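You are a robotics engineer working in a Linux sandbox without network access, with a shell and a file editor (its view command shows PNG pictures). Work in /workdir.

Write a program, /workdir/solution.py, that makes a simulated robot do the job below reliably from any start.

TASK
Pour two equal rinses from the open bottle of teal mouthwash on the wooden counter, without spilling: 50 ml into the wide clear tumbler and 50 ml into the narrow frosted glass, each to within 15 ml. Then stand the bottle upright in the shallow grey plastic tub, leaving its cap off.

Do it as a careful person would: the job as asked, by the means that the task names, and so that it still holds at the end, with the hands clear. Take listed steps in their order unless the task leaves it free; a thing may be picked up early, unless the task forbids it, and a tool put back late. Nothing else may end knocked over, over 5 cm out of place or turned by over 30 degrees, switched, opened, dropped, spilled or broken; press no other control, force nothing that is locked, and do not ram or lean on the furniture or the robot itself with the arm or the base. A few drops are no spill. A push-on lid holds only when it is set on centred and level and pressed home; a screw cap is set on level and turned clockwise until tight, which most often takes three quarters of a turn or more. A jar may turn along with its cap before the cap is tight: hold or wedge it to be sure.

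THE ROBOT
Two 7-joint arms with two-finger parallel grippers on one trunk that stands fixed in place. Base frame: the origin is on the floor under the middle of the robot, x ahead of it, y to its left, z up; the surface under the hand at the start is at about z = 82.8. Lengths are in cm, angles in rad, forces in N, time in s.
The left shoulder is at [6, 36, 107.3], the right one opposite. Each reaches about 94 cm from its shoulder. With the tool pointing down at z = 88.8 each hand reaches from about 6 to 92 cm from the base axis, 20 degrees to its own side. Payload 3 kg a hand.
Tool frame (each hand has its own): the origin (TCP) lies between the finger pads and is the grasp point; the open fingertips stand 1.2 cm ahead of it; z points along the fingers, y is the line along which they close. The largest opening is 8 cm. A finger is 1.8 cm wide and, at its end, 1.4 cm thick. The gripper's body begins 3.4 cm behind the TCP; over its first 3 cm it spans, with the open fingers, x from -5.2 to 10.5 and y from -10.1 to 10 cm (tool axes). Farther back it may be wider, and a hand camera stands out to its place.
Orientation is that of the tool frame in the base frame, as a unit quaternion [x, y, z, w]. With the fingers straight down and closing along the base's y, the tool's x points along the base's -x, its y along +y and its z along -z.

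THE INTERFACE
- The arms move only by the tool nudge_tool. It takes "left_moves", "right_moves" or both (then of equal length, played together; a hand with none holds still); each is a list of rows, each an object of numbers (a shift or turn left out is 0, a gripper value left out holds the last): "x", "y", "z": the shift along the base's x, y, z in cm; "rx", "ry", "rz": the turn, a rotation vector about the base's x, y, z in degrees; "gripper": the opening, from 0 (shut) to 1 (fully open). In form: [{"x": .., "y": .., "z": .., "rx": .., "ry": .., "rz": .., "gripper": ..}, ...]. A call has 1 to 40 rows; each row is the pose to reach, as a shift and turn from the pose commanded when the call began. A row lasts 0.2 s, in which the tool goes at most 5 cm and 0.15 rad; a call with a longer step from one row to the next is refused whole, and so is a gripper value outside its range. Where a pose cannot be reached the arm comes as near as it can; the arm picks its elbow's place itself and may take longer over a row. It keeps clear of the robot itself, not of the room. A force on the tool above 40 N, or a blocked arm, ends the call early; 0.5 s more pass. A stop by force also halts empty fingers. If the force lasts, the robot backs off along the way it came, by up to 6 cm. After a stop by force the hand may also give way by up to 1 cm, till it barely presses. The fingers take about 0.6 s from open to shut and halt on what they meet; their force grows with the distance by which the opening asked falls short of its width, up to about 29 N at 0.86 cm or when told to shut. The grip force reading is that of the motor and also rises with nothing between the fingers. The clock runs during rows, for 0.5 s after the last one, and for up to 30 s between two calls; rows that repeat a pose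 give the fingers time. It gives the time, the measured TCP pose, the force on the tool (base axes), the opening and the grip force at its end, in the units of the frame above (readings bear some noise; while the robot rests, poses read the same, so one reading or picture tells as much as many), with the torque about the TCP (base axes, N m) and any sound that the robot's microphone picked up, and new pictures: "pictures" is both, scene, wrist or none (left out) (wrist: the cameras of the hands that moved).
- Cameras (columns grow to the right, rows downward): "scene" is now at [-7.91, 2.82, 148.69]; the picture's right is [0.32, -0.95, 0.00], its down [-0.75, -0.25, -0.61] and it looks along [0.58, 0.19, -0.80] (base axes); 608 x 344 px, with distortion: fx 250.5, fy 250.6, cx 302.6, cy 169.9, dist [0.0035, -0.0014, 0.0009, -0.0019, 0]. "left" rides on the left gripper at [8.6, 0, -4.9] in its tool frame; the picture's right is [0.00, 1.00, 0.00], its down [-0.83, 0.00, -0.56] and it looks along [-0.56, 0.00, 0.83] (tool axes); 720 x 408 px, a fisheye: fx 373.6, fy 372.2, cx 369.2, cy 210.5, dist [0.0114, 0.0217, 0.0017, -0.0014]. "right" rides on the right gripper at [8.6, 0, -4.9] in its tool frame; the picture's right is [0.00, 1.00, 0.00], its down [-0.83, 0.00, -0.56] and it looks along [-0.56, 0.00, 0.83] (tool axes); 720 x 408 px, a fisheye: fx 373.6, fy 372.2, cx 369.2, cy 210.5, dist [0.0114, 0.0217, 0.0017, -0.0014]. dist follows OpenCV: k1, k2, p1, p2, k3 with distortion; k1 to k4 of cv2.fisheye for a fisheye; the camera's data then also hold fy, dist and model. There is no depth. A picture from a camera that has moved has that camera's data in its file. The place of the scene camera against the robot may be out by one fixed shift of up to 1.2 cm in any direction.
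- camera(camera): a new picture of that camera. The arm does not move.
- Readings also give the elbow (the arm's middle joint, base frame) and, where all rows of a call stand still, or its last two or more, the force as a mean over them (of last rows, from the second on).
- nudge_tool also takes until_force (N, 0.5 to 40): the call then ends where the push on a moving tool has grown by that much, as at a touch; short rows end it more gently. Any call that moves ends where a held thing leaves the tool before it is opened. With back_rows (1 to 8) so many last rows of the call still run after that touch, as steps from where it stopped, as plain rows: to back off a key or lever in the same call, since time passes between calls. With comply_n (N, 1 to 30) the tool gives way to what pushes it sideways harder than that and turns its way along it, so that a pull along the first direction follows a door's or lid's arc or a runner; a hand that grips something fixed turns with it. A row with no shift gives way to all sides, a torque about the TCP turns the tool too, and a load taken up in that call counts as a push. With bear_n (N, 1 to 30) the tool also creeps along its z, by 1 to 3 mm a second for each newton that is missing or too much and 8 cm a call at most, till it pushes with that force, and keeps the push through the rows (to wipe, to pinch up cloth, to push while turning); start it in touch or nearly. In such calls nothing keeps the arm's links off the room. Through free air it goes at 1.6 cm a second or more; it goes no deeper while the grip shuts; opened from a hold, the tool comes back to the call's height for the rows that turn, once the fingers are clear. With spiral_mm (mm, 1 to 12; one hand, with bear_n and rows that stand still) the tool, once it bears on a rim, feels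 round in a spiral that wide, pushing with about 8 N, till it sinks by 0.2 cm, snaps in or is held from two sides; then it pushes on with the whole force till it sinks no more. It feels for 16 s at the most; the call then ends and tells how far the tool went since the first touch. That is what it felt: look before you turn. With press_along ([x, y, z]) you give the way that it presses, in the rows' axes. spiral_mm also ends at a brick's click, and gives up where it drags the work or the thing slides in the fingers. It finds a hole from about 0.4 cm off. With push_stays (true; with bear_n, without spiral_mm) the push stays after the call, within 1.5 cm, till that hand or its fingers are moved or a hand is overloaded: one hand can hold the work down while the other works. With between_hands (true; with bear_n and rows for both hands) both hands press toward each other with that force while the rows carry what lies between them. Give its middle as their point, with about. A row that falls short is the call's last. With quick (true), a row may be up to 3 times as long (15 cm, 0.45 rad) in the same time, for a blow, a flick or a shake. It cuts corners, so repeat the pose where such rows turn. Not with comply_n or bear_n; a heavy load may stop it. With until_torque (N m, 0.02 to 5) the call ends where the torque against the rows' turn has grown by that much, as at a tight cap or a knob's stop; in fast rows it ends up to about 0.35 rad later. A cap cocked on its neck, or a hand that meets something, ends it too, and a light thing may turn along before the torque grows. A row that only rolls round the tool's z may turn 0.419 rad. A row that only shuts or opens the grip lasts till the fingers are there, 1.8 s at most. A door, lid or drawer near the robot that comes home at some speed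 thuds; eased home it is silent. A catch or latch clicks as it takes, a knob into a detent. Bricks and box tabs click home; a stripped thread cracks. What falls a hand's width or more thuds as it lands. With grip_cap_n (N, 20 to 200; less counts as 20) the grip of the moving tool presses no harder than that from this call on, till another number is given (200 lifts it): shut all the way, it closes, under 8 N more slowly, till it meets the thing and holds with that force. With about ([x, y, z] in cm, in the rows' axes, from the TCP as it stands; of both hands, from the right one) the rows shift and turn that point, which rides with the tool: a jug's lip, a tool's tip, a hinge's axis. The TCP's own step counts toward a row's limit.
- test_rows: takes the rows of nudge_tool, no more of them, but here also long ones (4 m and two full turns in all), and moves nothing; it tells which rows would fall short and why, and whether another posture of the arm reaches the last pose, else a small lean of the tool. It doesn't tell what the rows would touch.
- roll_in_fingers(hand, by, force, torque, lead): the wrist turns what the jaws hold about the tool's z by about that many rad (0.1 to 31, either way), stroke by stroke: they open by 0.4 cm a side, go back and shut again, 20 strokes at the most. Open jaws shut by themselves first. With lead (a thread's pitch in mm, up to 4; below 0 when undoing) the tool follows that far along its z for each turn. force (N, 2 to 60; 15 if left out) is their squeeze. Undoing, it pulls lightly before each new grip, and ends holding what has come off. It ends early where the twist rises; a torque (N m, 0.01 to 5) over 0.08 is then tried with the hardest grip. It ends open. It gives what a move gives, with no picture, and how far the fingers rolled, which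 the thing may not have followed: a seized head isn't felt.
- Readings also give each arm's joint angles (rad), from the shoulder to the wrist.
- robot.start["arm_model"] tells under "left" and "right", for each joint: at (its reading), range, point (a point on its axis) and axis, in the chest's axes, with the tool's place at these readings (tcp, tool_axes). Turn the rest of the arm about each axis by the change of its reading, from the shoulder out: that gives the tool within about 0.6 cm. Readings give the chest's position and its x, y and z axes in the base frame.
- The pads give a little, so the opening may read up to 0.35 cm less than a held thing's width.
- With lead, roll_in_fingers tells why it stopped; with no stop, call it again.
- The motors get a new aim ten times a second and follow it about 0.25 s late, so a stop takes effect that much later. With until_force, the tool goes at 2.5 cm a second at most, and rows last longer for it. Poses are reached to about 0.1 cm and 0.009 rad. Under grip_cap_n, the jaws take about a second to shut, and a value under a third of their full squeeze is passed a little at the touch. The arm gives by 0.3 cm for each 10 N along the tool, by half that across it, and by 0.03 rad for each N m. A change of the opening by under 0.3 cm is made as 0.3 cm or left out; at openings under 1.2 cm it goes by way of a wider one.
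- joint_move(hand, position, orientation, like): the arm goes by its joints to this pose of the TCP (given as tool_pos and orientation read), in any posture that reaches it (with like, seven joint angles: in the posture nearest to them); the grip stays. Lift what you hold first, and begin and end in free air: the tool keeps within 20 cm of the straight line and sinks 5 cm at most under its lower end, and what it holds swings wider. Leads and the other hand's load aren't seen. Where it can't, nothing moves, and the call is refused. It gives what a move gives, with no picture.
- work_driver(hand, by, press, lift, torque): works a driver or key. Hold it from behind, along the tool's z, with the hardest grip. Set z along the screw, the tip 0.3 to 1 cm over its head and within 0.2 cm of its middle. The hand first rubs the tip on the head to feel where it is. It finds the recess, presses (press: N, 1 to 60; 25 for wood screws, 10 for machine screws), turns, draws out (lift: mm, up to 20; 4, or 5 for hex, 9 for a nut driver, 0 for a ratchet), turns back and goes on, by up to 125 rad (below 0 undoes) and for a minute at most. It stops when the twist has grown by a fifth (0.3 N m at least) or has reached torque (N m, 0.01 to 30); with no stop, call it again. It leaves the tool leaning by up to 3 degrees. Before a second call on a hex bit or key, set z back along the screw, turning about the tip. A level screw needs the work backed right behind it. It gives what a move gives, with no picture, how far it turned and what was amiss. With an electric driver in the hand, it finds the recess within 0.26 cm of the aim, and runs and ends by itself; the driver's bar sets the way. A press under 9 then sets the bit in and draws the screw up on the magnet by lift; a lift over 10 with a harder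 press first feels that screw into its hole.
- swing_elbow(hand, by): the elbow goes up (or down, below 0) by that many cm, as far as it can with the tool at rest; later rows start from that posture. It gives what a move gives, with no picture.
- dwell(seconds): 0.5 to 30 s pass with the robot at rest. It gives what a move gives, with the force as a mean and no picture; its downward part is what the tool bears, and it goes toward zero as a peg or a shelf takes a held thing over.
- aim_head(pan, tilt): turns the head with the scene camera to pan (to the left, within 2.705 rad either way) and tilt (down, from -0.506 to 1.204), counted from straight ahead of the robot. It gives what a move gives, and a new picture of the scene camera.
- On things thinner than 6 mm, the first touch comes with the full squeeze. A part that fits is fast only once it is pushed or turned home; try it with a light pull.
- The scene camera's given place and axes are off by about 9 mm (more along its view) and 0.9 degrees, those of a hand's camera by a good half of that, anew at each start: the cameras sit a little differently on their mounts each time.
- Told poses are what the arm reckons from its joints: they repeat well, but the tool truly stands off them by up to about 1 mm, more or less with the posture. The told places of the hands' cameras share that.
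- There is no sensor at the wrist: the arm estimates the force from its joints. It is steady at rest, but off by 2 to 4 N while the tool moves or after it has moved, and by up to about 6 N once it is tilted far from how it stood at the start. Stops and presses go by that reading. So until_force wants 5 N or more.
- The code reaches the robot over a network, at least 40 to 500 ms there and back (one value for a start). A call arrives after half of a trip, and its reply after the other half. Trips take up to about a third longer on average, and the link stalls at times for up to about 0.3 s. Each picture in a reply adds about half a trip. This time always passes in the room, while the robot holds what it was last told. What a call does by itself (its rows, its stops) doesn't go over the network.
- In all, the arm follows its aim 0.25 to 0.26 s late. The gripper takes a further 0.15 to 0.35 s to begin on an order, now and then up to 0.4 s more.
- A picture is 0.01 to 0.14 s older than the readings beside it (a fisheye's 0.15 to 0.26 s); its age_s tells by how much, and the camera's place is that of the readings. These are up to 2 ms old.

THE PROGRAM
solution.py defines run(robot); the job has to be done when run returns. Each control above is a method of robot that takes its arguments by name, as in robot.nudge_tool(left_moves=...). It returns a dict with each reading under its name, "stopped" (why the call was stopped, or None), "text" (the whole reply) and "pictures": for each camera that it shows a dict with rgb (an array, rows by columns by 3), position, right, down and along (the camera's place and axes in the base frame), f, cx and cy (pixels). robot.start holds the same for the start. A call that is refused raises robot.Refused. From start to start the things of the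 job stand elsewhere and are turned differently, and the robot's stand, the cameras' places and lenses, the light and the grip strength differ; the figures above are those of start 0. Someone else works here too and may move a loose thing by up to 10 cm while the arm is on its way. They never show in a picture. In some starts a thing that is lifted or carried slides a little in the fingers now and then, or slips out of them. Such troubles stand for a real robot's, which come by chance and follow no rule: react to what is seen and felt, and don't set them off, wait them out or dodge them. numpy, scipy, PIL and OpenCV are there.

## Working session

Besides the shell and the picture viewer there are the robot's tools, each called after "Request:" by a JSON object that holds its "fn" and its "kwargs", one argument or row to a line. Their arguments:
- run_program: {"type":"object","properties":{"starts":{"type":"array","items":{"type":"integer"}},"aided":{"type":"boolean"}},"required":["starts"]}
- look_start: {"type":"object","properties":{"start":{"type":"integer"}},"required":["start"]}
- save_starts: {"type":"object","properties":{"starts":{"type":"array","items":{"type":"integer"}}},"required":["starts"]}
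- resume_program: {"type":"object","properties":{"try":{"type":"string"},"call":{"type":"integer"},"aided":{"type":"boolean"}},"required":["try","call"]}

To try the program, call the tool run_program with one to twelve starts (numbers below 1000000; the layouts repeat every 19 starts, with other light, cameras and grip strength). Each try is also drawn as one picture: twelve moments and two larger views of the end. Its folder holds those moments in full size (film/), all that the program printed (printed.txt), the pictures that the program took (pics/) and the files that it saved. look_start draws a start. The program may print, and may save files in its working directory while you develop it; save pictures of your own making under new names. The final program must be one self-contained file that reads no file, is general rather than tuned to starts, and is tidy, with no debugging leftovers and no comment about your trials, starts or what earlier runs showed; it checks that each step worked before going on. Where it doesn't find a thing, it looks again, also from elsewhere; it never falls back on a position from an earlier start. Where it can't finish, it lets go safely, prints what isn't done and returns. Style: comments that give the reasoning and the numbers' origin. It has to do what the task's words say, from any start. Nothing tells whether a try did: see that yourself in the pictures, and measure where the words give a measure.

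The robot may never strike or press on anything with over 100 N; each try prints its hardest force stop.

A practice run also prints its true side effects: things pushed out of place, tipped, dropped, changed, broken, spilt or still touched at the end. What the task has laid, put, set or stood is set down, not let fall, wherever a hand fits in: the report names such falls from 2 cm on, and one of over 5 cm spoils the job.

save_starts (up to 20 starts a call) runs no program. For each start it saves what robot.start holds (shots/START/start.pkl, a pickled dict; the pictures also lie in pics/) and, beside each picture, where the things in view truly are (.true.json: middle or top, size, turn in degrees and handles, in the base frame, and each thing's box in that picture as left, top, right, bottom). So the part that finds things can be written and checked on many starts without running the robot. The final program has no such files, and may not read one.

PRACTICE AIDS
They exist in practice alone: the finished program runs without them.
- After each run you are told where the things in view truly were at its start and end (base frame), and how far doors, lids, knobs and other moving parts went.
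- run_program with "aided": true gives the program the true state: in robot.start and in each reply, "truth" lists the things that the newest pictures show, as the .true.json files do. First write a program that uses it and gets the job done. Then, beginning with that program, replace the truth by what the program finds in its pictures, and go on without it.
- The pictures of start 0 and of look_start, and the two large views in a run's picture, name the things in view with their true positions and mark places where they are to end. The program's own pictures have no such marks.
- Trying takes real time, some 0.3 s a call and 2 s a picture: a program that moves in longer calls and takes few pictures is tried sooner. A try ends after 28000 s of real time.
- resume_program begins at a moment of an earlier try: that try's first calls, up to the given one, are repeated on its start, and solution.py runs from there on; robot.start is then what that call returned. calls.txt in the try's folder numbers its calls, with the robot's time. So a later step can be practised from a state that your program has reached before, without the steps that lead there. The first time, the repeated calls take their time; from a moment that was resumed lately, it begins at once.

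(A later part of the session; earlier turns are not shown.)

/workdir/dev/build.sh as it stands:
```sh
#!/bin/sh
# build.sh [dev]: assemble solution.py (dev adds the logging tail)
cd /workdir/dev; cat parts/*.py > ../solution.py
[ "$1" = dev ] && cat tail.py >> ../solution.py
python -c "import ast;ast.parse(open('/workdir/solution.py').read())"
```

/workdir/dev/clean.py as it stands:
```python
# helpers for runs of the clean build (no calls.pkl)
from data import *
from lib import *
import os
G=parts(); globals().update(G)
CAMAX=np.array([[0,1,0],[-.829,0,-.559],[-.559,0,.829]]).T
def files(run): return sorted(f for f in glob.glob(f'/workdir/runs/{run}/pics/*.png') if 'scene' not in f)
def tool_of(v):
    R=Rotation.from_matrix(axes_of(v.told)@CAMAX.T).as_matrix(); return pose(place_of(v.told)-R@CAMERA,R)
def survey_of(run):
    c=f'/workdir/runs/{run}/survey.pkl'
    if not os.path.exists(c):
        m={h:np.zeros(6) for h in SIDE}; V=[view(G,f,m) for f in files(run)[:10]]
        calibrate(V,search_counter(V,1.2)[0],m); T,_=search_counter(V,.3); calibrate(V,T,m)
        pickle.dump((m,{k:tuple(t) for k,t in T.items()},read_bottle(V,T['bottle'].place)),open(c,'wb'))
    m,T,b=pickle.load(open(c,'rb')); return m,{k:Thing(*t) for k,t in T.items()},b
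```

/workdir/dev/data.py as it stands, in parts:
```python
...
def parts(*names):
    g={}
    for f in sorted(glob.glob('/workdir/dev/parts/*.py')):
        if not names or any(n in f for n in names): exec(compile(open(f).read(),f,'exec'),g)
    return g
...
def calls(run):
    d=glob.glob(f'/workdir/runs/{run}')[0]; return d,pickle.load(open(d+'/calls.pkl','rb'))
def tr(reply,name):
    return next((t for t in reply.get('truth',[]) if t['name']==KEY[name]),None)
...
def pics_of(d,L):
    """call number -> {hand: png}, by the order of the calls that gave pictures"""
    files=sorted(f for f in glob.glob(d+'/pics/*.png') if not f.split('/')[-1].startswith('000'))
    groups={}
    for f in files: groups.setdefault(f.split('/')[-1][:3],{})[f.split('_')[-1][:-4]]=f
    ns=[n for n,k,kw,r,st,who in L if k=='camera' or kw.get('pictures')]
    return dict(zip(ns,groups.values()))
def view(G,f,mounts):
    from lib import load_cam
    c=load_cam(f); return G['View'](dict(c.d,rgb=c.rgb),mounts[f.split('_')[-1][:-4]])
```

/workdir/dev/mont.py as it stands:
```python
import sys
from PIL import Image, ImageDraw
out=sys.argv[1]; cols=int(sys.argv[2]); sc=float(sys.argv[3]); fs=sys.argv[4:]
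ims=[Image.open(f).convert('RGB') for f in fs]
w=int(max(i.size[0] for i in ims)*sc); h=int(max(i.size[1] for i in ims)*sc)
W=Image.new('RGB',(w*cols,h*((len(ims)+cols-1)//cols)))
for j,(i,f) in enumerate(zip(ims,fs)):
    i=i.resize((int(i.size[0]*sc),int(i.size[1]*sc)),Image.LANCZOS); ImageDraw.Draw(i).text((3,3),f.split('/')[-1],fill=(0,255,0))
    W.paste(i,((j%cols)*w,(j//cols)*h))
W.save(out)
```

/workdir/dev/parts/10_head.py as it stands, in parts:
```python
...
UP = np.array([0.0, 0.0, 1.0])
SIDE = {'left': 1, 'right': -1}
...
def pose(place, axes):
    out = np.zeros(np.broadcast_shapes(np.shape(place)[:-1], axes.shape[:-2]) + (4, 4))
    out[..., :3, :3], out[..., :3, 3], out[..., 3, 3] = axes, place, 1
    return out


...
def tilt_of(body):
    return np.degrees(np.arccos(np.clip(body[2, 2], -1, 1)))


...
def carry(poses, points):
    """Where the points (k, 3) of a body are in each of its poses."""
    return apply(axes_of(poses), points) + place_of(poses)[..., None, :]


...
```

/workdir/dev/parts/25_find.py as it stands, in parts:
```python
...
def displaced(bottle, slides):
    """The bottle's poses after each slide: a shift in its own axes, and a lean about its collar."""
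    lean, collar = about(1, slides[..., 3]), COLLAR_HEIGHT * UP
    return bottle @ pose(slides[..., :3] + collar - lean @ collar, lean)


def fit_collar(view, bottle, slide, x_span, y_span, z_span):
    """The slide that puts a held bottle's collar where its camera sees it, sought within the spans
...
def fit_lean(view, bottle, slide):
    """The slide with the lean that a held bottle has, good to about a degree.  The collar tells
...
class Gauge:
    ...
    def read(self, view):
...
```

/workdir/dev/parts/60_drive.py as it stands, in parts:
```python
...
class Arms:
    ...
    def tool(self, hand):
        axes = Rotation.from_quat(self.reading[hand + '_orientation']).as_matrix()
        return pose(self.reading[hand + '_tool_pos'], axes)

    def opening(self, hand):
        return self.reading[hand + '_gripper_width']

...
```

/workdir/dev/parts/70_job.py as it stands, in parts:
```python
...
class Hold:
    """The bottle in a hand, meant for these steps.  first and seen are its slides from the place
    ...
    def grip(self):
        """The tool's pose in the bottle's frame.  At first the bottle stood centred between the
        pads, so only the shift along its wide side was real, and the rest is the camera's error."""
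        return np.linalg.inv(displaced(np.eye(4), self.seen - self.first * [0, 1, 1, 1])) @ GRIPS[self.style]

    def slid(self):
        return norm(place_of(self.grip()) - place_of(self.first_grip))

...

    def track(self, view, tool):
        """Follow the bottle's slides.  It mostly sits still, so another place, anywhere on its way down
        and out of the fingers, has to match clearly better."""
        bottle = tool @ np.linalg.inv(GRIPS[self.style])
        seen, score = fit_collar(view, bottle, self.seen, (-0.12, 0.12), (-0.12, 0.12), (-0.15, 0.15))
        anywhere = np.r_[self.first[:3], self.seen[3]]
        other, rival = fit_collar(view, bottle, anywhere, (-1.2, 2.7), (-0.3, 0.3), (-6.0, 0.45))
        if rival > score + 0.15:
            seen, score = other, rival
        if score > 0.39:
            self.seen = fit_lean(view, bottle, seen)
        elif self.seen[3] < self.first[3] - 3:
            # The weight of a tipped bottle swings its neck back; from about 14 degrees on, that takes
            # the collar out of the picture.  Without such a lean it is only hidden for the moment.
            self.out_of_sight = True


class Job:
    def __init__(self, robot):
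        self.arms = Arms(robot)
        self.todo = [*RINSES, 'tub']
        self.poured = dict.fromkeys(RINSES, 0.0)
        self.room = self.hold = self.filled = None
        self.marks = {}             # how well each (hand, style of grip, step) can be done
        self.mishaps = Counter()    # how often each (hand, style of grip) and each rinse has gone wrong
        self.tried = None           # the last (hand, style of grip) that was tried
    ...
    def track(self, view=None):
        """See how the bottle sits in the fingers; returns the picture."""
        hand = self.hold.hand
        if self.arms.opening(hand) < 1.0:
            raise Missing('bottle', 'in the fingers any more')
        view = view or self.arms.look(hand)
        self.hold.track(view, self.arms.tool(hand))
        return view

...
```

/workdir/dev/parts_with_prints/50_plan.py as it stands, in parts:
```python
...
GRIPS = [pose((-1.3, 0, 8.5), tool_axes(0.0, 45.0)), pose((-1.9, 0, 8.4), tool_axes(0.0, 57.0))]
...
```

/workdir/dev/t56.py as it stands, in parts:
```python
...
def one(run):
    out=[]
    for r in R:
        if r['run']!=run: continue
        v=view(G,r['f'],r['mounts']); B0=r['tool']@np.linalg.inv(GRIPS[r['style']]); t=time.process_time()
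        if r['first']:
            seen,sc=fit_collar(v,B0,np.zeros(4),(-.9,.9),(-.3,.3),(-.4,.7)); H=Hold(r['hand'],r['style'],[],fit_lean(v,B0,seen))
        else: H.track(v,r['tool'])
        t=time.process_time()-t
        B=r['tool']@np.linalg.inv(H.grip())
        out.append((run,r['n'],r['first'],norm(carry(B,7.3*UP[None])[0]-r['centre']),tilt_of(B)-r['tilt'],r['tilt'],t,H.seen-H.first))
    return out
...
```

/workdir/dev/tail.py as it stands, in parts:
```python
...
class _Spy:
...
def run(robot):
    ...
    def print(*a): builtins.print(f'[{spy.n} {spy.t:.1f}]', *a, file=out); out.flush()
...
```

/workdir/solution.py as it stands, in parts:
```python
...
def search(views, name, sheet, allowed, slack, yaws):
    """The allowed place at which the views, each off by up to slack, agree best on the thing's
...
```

```bash
cd /workdir/dev; grep -n "def fit_collar" -B25 -A70 parts/*.py | cut -d- -f3- | cut -c1-140 | head -150; python - <<'E'
from data import *
d,L=calls('018_start2'); P=pics_of(d,L)
print({n:P[n] for n in (27,29,33,44)})
import subprocess
subprocess.run(['python','mont.py','/tmp/m.png','2','1']+[P[n]['right'] for n in (27,29,33,44)])
E
```

```text
    rough = min(zip(*grid(range(0, 180, 12), (3, 5, 7, 9), [0], [0])), key=misfit)
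    yaw, level = descend(misfit, rough, (6, 1, 0.2, 0.2), 0.03)[:2]
    return yaw, float(np.clip(level, 1, 10))


def shoulder_score(view, bottles, outline, blur):
    """For each of the bottle's poses, what share of this part of SHOULDER lies on an edge."""
    steps = norm(view.steps(carry(bottles, outline), blur))
    return (steps / (steps + 0.035)).mean(1)


def fit_yaw(view, place):
    """The yaw of a standing bottle that is seen from just above, to 2 degrees."""
    yaws, x, y = grid(range(180), *[np.linspace(-0.2, 0.2, 5)] * 2)
    bottles = pose(place + np.column_stack([x, y, 0 * x]), about(2, yaws))
    return yaws[np.argmax(shoulder_score(view, bottles, SHOULDER, 1.0))]


def displaced(bottle, slides):
    """The bottle's poses after each slide: a shift in its own axes, and a lean about its collar."""
    lean, collar = about(1, slides[..., 3]), COLLAR_HEIGHT * UP
    return bottle @ pose(slides[..., :3] + collar - lean @ collar, lean)


parts/25_find.py:120:def fit_collar(view, bottle, slide, x_span, y_span, z_span):
    """The slide that puts a held bottle's collar where its camera sees it, sought within the spans
    about the given one, and a score: 0.45 to 1.2 if it is seen."""
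    circle = heading(np.arange(-180, 181, 9))
    radii = np.linspace(*RIMS['bottle'][1], 3)

    def score(shifts, blur):
        poses = displaced(bottle, slide + np.pad(np.atleast_2d(shifts), ((0, 0), (0, 1))))
        inner, middle, outer = (norm(view.steps(carry(poses, circle * r + COLLAR_HEIGHT * UP), blur)) for r in radii)
        # The collar is a plain band between two edges, whether it is lighter or darker than its
        # ground.  A part that the stream hides does not count against it, and up to two thirds
        # of its 40 pieces may lie outside the picture.
        match = np.maximum((inner * outer) ** 0.25 - 0.75 * middle ** 0.5, 0)
        return match.sum(1) / np.maximum((inner * outer > 0).sum(1), 14)

    # The tries lie about 4 pixels apart.  The collar is 5.5 cm from the camera and shrinks as it sinks.
    nearness = spaced(*(1 / (5.5 - np.array(z_span))), 0.005)
    shifts = np.column_stack(grid(spaced(*x_span, 0.06), spaced(*y_span, 0.06), 5.5 - 1 / nearness))
    shift = shifts[np.argmax(score(shifts, 2.0) - 0.03 * norm(shifts))]
    shift = descend(lambda s: -score(s, 1.2)[0], shift, (0.03, 0.03, 0.05), 0.005)
    return slide + np.r_[shift, 0], score(shift, 1.2)[0]


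def fit_lean(view, bottle, slide):
    """The slide with the lean that a held bottle has, good to about a degree.  The collar tells
    little of that, but the outline of the shoulder, 4 cm ahead of it, moves 3 pixels a degree."""
    changes = np.arange(-22, 16.1, 0.25)
    slides = slide + np.multiply.outer(changes, [0, 0, 0, 1])
    edge = shoulder_score(view, displaced(bottle, slides), SHOULDER[28:69], 0.8)
    # The mouthwash and the flask's inner wall show like edges; the outline has none 2 to 6 degrees farther out.
    farther_out = np.lib.stride_tricks.sliding_window_view(edge[:-8], 17).max(1)
    return slides[24 + np.argmax(edge[24:] - 0.6 * farther_out - 0.015 * np.abs(changes[24:]))]


class Gauge:
    """Reads how much mouthwash stands in a glass, to about 4 ml, from a camera that stays where it
    took the first picture; the glass held so much then.  What lies behind a glass may look teal
    too, so the level is sought in what has changed since that picture."""

    STEP = 0.02
    HEIGHTS = np.arange(-1.0, 7.0, STEP)        # over the floor of the hollow
    NEAR, FAR = slice(4, 19), slice(27, 42)     # the middle 70 degrees of a ring's two arcs

    def __init__(self, name, place, first, held):
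        floor, radius, growth = HOLLOWS[name]
        depths = np.maximum(self.HEIGHTS, 0)
        self.volumes = np.pi * (radius + growth * depths / 2) ** 2 * depths
        # A ring at each height, but for its sides, where the glass's wall bends the sight.
        arc = azimuth_of(place_of(first.pose()) - place) + np.arange(-55, 56, 5)
        self.rings = (place + np.multiply.outer(floor + self.HEIGHTS, UP)[:, None]
                      + np.multiply.outer(radius + growth * depths, heading(np.r_[arc, arc + 180])))
        # In the tumbler a rinse is only 1.4 cm deep: its near edge is faint and may mislead.
        self.weights = np.repeat((0.6, 1.4) if name == 'tumbler' else (1.0, 1.0), len(arc))
        self.held = held
        self.first = sample(first.tones, first.project(self.rings))
        self.floor_edges = 0

    def read(self, view):
        pixels = view.project(self.rings)
        # Wood turns to teal at the near edge of the floor: that is the zero, whatever the camera's errors.
        blueness = np.median(sample(view.rgb[..., 2] - view.rgb[..., 0], pixels[:, self.NEAR]), 1)
        self.floor_edges += ndimage.gaussian_filter1d(blueness, 4, order=1)
        zero = self.HEIGHTS[np.argmax(self.floor_edges * (np.abs(self.HEIGHTS) < 0.6))]
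        # A surface that was just poured on reads 0.08 cm higher than it settles.
        volumes = np.interp(self.HEIGHTS - zero - 0.08, self.HEIGHTS, self.volumes)

        # Far arcs that have turned teal are under the level, and those that still show wood are over
        # it.  Shadows only make wood more orange.  Before a grey ground a still surface tells nothing.
        tones = sample(view.tones, pixels)
        hue, gain = (t[:, self.FAR] @ [-1, 0.5, 0.5] for t in (tones, tones - self.first))
        under = (gain > 0.1).mean(1) - ((gain < 0.05) & (hue < -0.12)).mean(1)
{27: {'right': '/workdir/runs/018_start2/pics/035_right.png'}, 29: {'right': '/workdir/runs/018_start2/pics/037_right.png'}, 33: {'right': '/workdir/runs/018_start2/pics/042_right.png'}, 44: {'right': '/workdir/runs/018_start2/pics/056_right.png'}}
```

View /tmp/m.png

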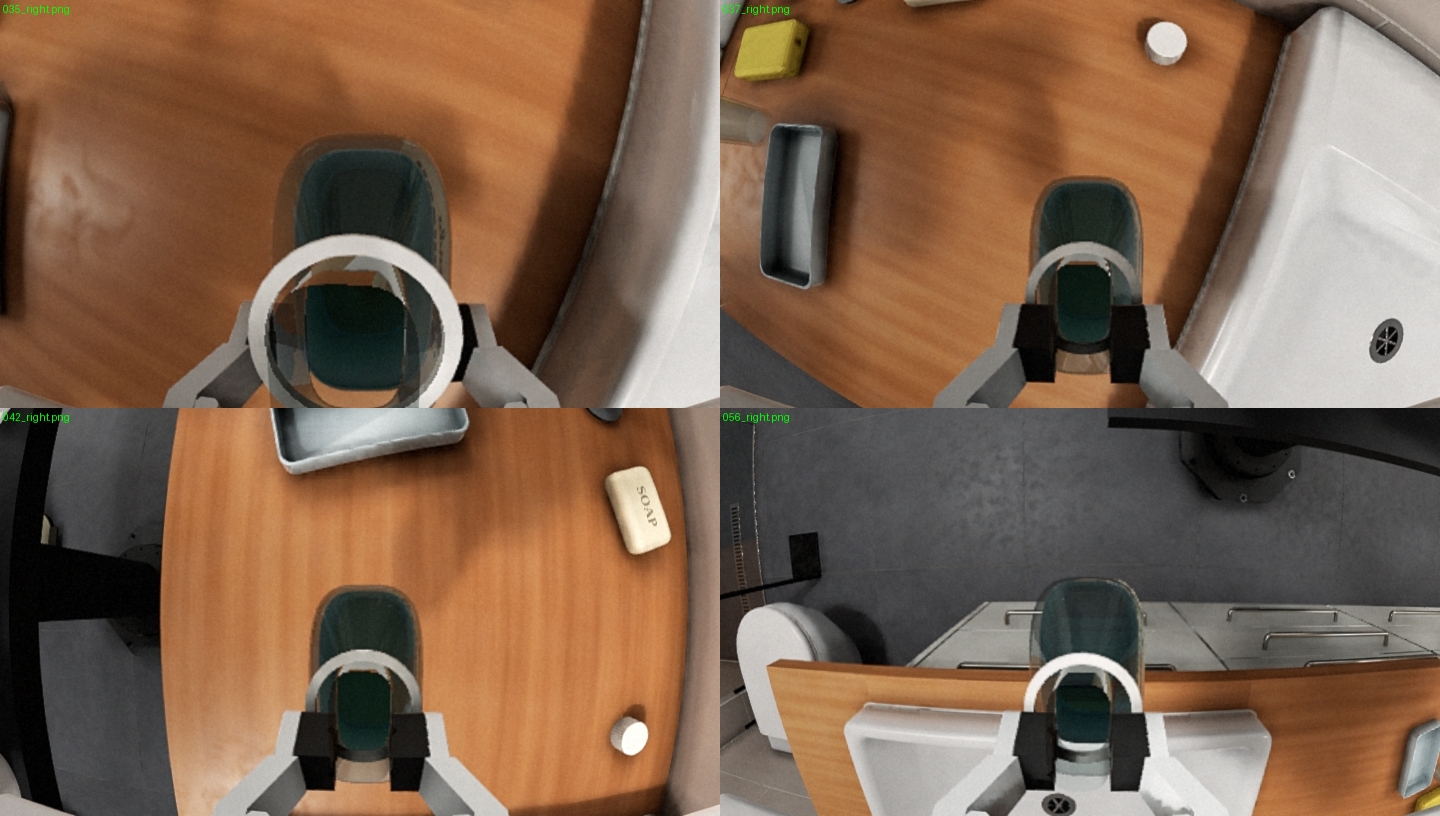

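```bash
cd /workdir/dev; cat > t67.py <<'E'
from data import *
G=parts(); globals().update(G)
np.set_printoptions(precision=2,suppress=True,linewidth=200)
# all held pictures whose opening was under 3.8
for d in sorted(glob.glob('/workdir/runs/01[0-9]*/calls.pkl')):
    run=d.split('/')[-2]; d,L=calls(run); P=pics_of(d,L); w={}
    for i,(n,k,kw,r,st,who) in enumerate(L):
        for h in SIDE:
            if h+'_gripper_width' in r: w[h]=r[h+'_gripper_width']
        H=st['hold']
        if not H or n not in P or H['hand'] not in P[n] or 'first' not in H: continue
        h=H['hand']
        if not 1<w[h]<3.85: continue
        b=tr(r,'bottle'); tool=st['tools'][h]
        if k!='camera': tool=pose(r[h+'_tool_pos'],Rotation.from_quat(r[h+'_orientation']).as_matrix())
        v=view(G,P[n][h],st['mounts']); B0=tool@np.linalg.inv(GRIPS[H['style']])
        if len(H['first'])!=4: continue
        o,s=fit_collar(v,B0,np.r_[H['first'][:3],H['seen'][3]],(-1.2,2.7),(-.3,.3),(-6,.45))
        o=fit_lean(v,B0,o)
        B=displaced(B0,o-H['first']*[0,1,1,1])
        print(run,n,w[h],o-H['first'],round(s,2),'err',b and (carry(B,7.3*UP[None])[0]-b['centre']),b and b['tilt'],round(tilt_of(B),1))
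E
python t67.py
```

```text
018_start2 29 1.57 [-0.17  0.12 -0.52 -0.5 ] 0.3 err [0.5  0.27 4.44] 1 0.5
018_start2 33 1.57 [-0.19 -0.24 -0.84  0.  ] 0.3 err [0.28 0.47 4.17] 1 0.3
018_start2 44 1.57 [-0.67 -0.03 -5.   -7.  ] 0.64 err [-0.12 -0.07 -0.18] 9 6.7
018_start2 47 1.53 [-0.51 -0.   -4.92 -5.25] 0.72 err [-0.02 -0.05  0.13] 3 1.7
018_start2 49 1.53 [-0.51 -0.03 -5.02 -5.25] 0.69 err [-0.05 -0.07  0.07] 1 0.4
018_start2 51 1.53 [-0.63 -0.11 -1.54 -0.75] 0.37 err [ 0.18 -0.02  3.6 ] 1 4.5
018_start2 53 1.53 [-0.5  -0.04 -5.02 -5.5 ] 0.71 err [-0.02 -0.05  0.12] 1 0.4
```

```bash
cd /workdir/dev; sed -e 's/(-6,.45))/(-6.3,-2.5))/' t67.py > t68.py; python t68.py; ls ../runs/014_start1907; cat t61.py | head -30
```

```text
018_start2 29 1.57 [-0.63 -0.02 -4.95 -1.  ] 0.5 err [0.13 0.03 0.01] 1 0.8
018_start2 33 1.57 [-0.6   0.02 -4.99 -0.5 ] 0.55 err [0.03 0.08 0.01] 1 0.3
018_start2 44 1.57 [-0.62 -0.05 -4.27 -4.5 ] 0.52 err [-0.11 -0.05  0.56] 9 9.2
018_start2 47 1.53 [-0.51 -0.01 -4.92 -5.25] 0.72 err [-0.02 -0.05  0.13] 3 1.7
018_start2 49 1.53 [-0.51 -0.02 -5.02 -5.25] 0.69 err [-0.04 -0.07  0.06] 1 0.4
018_start2 51 1.53 [-0.52 -0.03 -5.08 -5.75] 0.69 err [-0.06 -0.09  0.04] 1 0.5
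018_start2 53 1.53 [-0.49 -0.04 -5.01 -5.5 ] 0.71 err [-0.02 -0.05  0.13] 1 0.4
calls.txt
film
film.png
pics
printed.txt
solution.py
survey.pkl
from clean import *
run='017_start3803'; m,T,b=survey_of(run); print(m,T,b,(b[1]-FLASK_FLOOR)*FLASK_SECTION); H=None
for f in files(run):
    n=int(f.split('/')[-1][:3])
    if 'right' not in f or n<64 or n>171: continue
    v=view(G,f,m); tool=tool_of(v); B0=tool@np.linalg.inv(GRIPS[0])
    if H is None: s,sc=fit_collar(v,B0,np.zeros(4),(-.9,.9),(-.3,.3),(-.4,.7)); H=Hold('right',0,[],fit_lean(v,B0,s)); print(sc)
    else: H.track(v,tool)
    B=tool@np.linalg.inv(H.grip())
    print(n,(H.seen).round(2),'tilt',round(tilt_of(B),1),'nominal',round(tilt_of(B0),1),'roll',round(-azimuth_of(-B[2,:3])))
```

```bash
cd /workdir/dev; python - <<'E'
f='parts/70_job.py'; s=open(f).read()
old=s[s.index("    def track(self, view, tool):"):s.index("class Job:")]
new='''    def track(self, view, tool, opening):
        """Follow the bottle's slides.  It mostly sits still, so another place, anywhere on its way down
        and out of the fingers, has to match clearly better."""
        bottle = tool @ np.linalg.inv(GRIPS[self.style])
        seen, score = fit_collar(view, bottle, self.seen, (-0.12, 0.12), (-0.12, 0.12), (-0.15, 0.15))
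        # Fingers that are under 3 cm apart hold the shoulder or the neck, which takes a sink of over 3 cm.
        highest = -3.0 if opening < 3 else 0.45
        anywhere = np.r_[self.first[:3], self.seen[3]]
        other, rival = fit_collar(view, bottle, anywhere, (-1.2, 2.7), (-0.3, 0.3), (-6.3, highest))
        if opening < 3 and self.slid() < 3:
            self.seen = fit_lean(view, bottle, other)
        elif max(score, rival - 0.15) > 0.39 or rival > max(score + 0.15, 0.39):
            pass
'''
E
python - <<'E'
f='/workdir/dev/parts/70_job.py'; s=open(f).read()
s=s.replace('''    def track(self, view, tool):
''','''    def track(self, view, tool, opening):
''')
s=s.replace('''        anywhere = np.r_[self.first[:3], self.seen[3]]
        other, rival = fit_collar(view, bottle, anywhere, (-1.2, 2.7), (-0.3, 0.3), (-6.0, 0.45))
        if rival > score + 0.15:
            seen, score = other, rival
        if score > 0.39:
''','''        # Fingers that are under 3 cm apart hold the shoulder or the neck: the bottle has sunk by over 3 cm.
        sunk = opening < 3
        anywhere = np.r_[self.first[:3], self.seen[3]]
        other, rival = fit_collar(view, bottle, anywhere, (-1.2, 2.7), (-0.3, 0.3), (-6.3, -3 if sunk else 0.45))
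        outdated = sunk and self.slid() < 3
        if outdated or rival > score + 0.15:
            seen, score = other, rival
        if outdated or score > 0.39:
''')
s=s.replace("self.hold.track(view, self.arms.tool(hand))","self.hold.track(view, self.arms.tool(hand), self.arms.opening(hand))")
open(f,'w').write(s)
E
sed -n '/    def track(self, view, tool/,/^class Job/p' parts/70_job.py
cat > t69.py <<'E'
# replay Hold.track on a dev run
from data import *
G=parts(); globals().update(G)
np.set_printoptions(precision=2,suppress=True,linewidth=200)
d,L=calls(sys.argv[1]); lo,hi=map(int,sys.argv[2:4]); P=pics_of(d,L); w={}; H=None
for i,(n,k,kw,r,st,who) in enumerate(L):
    for h in SIDE:
        if h+'_gripper_width' in r: w[h]=r[h+'_gripper_width']
    S=st['hold']
    if not lo<=n<=hi or not S or n not in P or S['hand'] not in P[n]: continue
    h=S['hand']; b=tr(r,'bottle'); tool=st['tools'][h]
    if k!='camera': tool=pose(r[h+'_tool_pos'],Rotation.from_quat(r[h+'_orientation']).as_matrix())
    if H is None or not np.allclose(H.first,S['first']): H=Hold(h,S['style'],[],S['first'])
    H.track(view(G,P[n][h],st['mounts']),tool,w[h]); B=tool@np.linalg.inv(H.grip())
    print(n,w[h],H.seen-H.first,'slid %.1f'%H.slid(),'err',b and (carry(B,7.3*UP[None])[0]-b['centre']),b and b['tilt'],round(tilt_of(B),1))
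E
python t69.py 018_start2 20 60; sed -i "s/H.track(v,r\['tool'\])/H.track(v,r['tool'],4.1)/" t56.py; time python t56.py
```

```text
    def track(self, view, tool, opening):
        """Follow the bottle's slides.  It mostly sits still, so another place, anywhere on its way down
        and out of the fingers, has to match clearly better."""
        bottle = tool @ np.linalg.inv(GRIPS[self.style])
        seen, score = fit_collar(view, bottle, self.seen, (-0.12, 0.12), (-0.12, 0.12), (-0.15, 0.15))
        # Fingers that are under 3 cm apart hold the shoulder or the neck: the bottle has sunk by over 3 cm.
        sunk = opening < 3
        anywhere = np.r_[self.first[:3], self.seen[3]]
        other, rival = fit_collar(view, bottle, anywhere, (-1.2, 2.7), (-0.3, 0.3), (-6.3, -3 if sunk else 0.45))
        outdated = sunk and self.slid() < 3
        if outdated or rival > score + 0.15:
            seen, score = other, rival
        if outdated or score > 0.39:
            self.seen = fit_lean(view, bottle, seen)
        elif self.seen[3] < self.first[3] - 3:
            # The weight of a tipped bottle swings its neck back; from about 14 degrees on, that takes
            # the collar out of the picture.  Without such a lean it is only hidden for the moment.
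            self.out_of_sight = True


class Job:
29 1.57 [-0.63 -0.01 -4.94 -1.  ] slid 5.0 err [0.13 0.03 0.02] 1 0.8
33 1.57 [-0.6   0.01 -4.96 -0.75] slid 5.0 err [0.04 0.1  0.04] 1 0.5
44 1.57 [-0.66 -0.03 -4.97 -6.75] slid 5.2 err [-0.11 -0.07 -0.14] 9 6.9
47 1.53 [-0.51 -0.   -4.93 -5.25] slid 5.1 err [-0.02 -0.05  0.12] 3 1.7
49 1.53 [-0.51 -0.03 -5.06 -5.5 ] slid 5.2 err [-0.06 -0.07  0.03] 1 0.3
51 1.53 [-0.52 -0.03 -5.03 -5.5 ] slid 5.2 err [-0.05 -0.09  0.09] 1 0.3
53 1.53 [-0.5  -0.04 -5.03 -5.5 ] slid 5.2 err [-0.01 -0.05  0.11] 1 0.4
1556 err [0.15 0.29 0.41 0.58] tilt [0.4 1.2 3.8 6.2] time 0.3666642564999876
011_start10 140 False 0.53 5.9 89 [ 0.04 -0.1   0.3   5.75]
011_start10 141 False 0.49 5.9 91 [ 0.06 -0.12  0.36  5.75]
011_start10 142 False 0.56 5.4 92 [ 0.04 -0.13  0.38  5.5 ]
011_start10 143 False 0.58 5.3 92 [ 0.04 -0.12  0.37  5.5 ]
013_start64 88 False 0.58 6.2 29 [-0.17 -0.05  0.14  3.5 ]
real	4m51.633s
user	8m53.748s
sys	0m38.384s
```

```bash
cd /workdir/dev
./build.sh; python lint.py | tail -8; awk 'length>120' ../solution.py | wc -l; wc -l ../solution.py; grep -n "dev tail\|FORCE\|pickle" ../solution.py; cp ../solution.py solution_019.py
```

```text
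unused local wood_behind in __init__
unused local z in hand_balls
unused local s in survey_poses
unused local ends in stand_aside
attribute? azimuth
attribute? lift
attribute? roll
1493 lines
0
1492 ../solution.py
```

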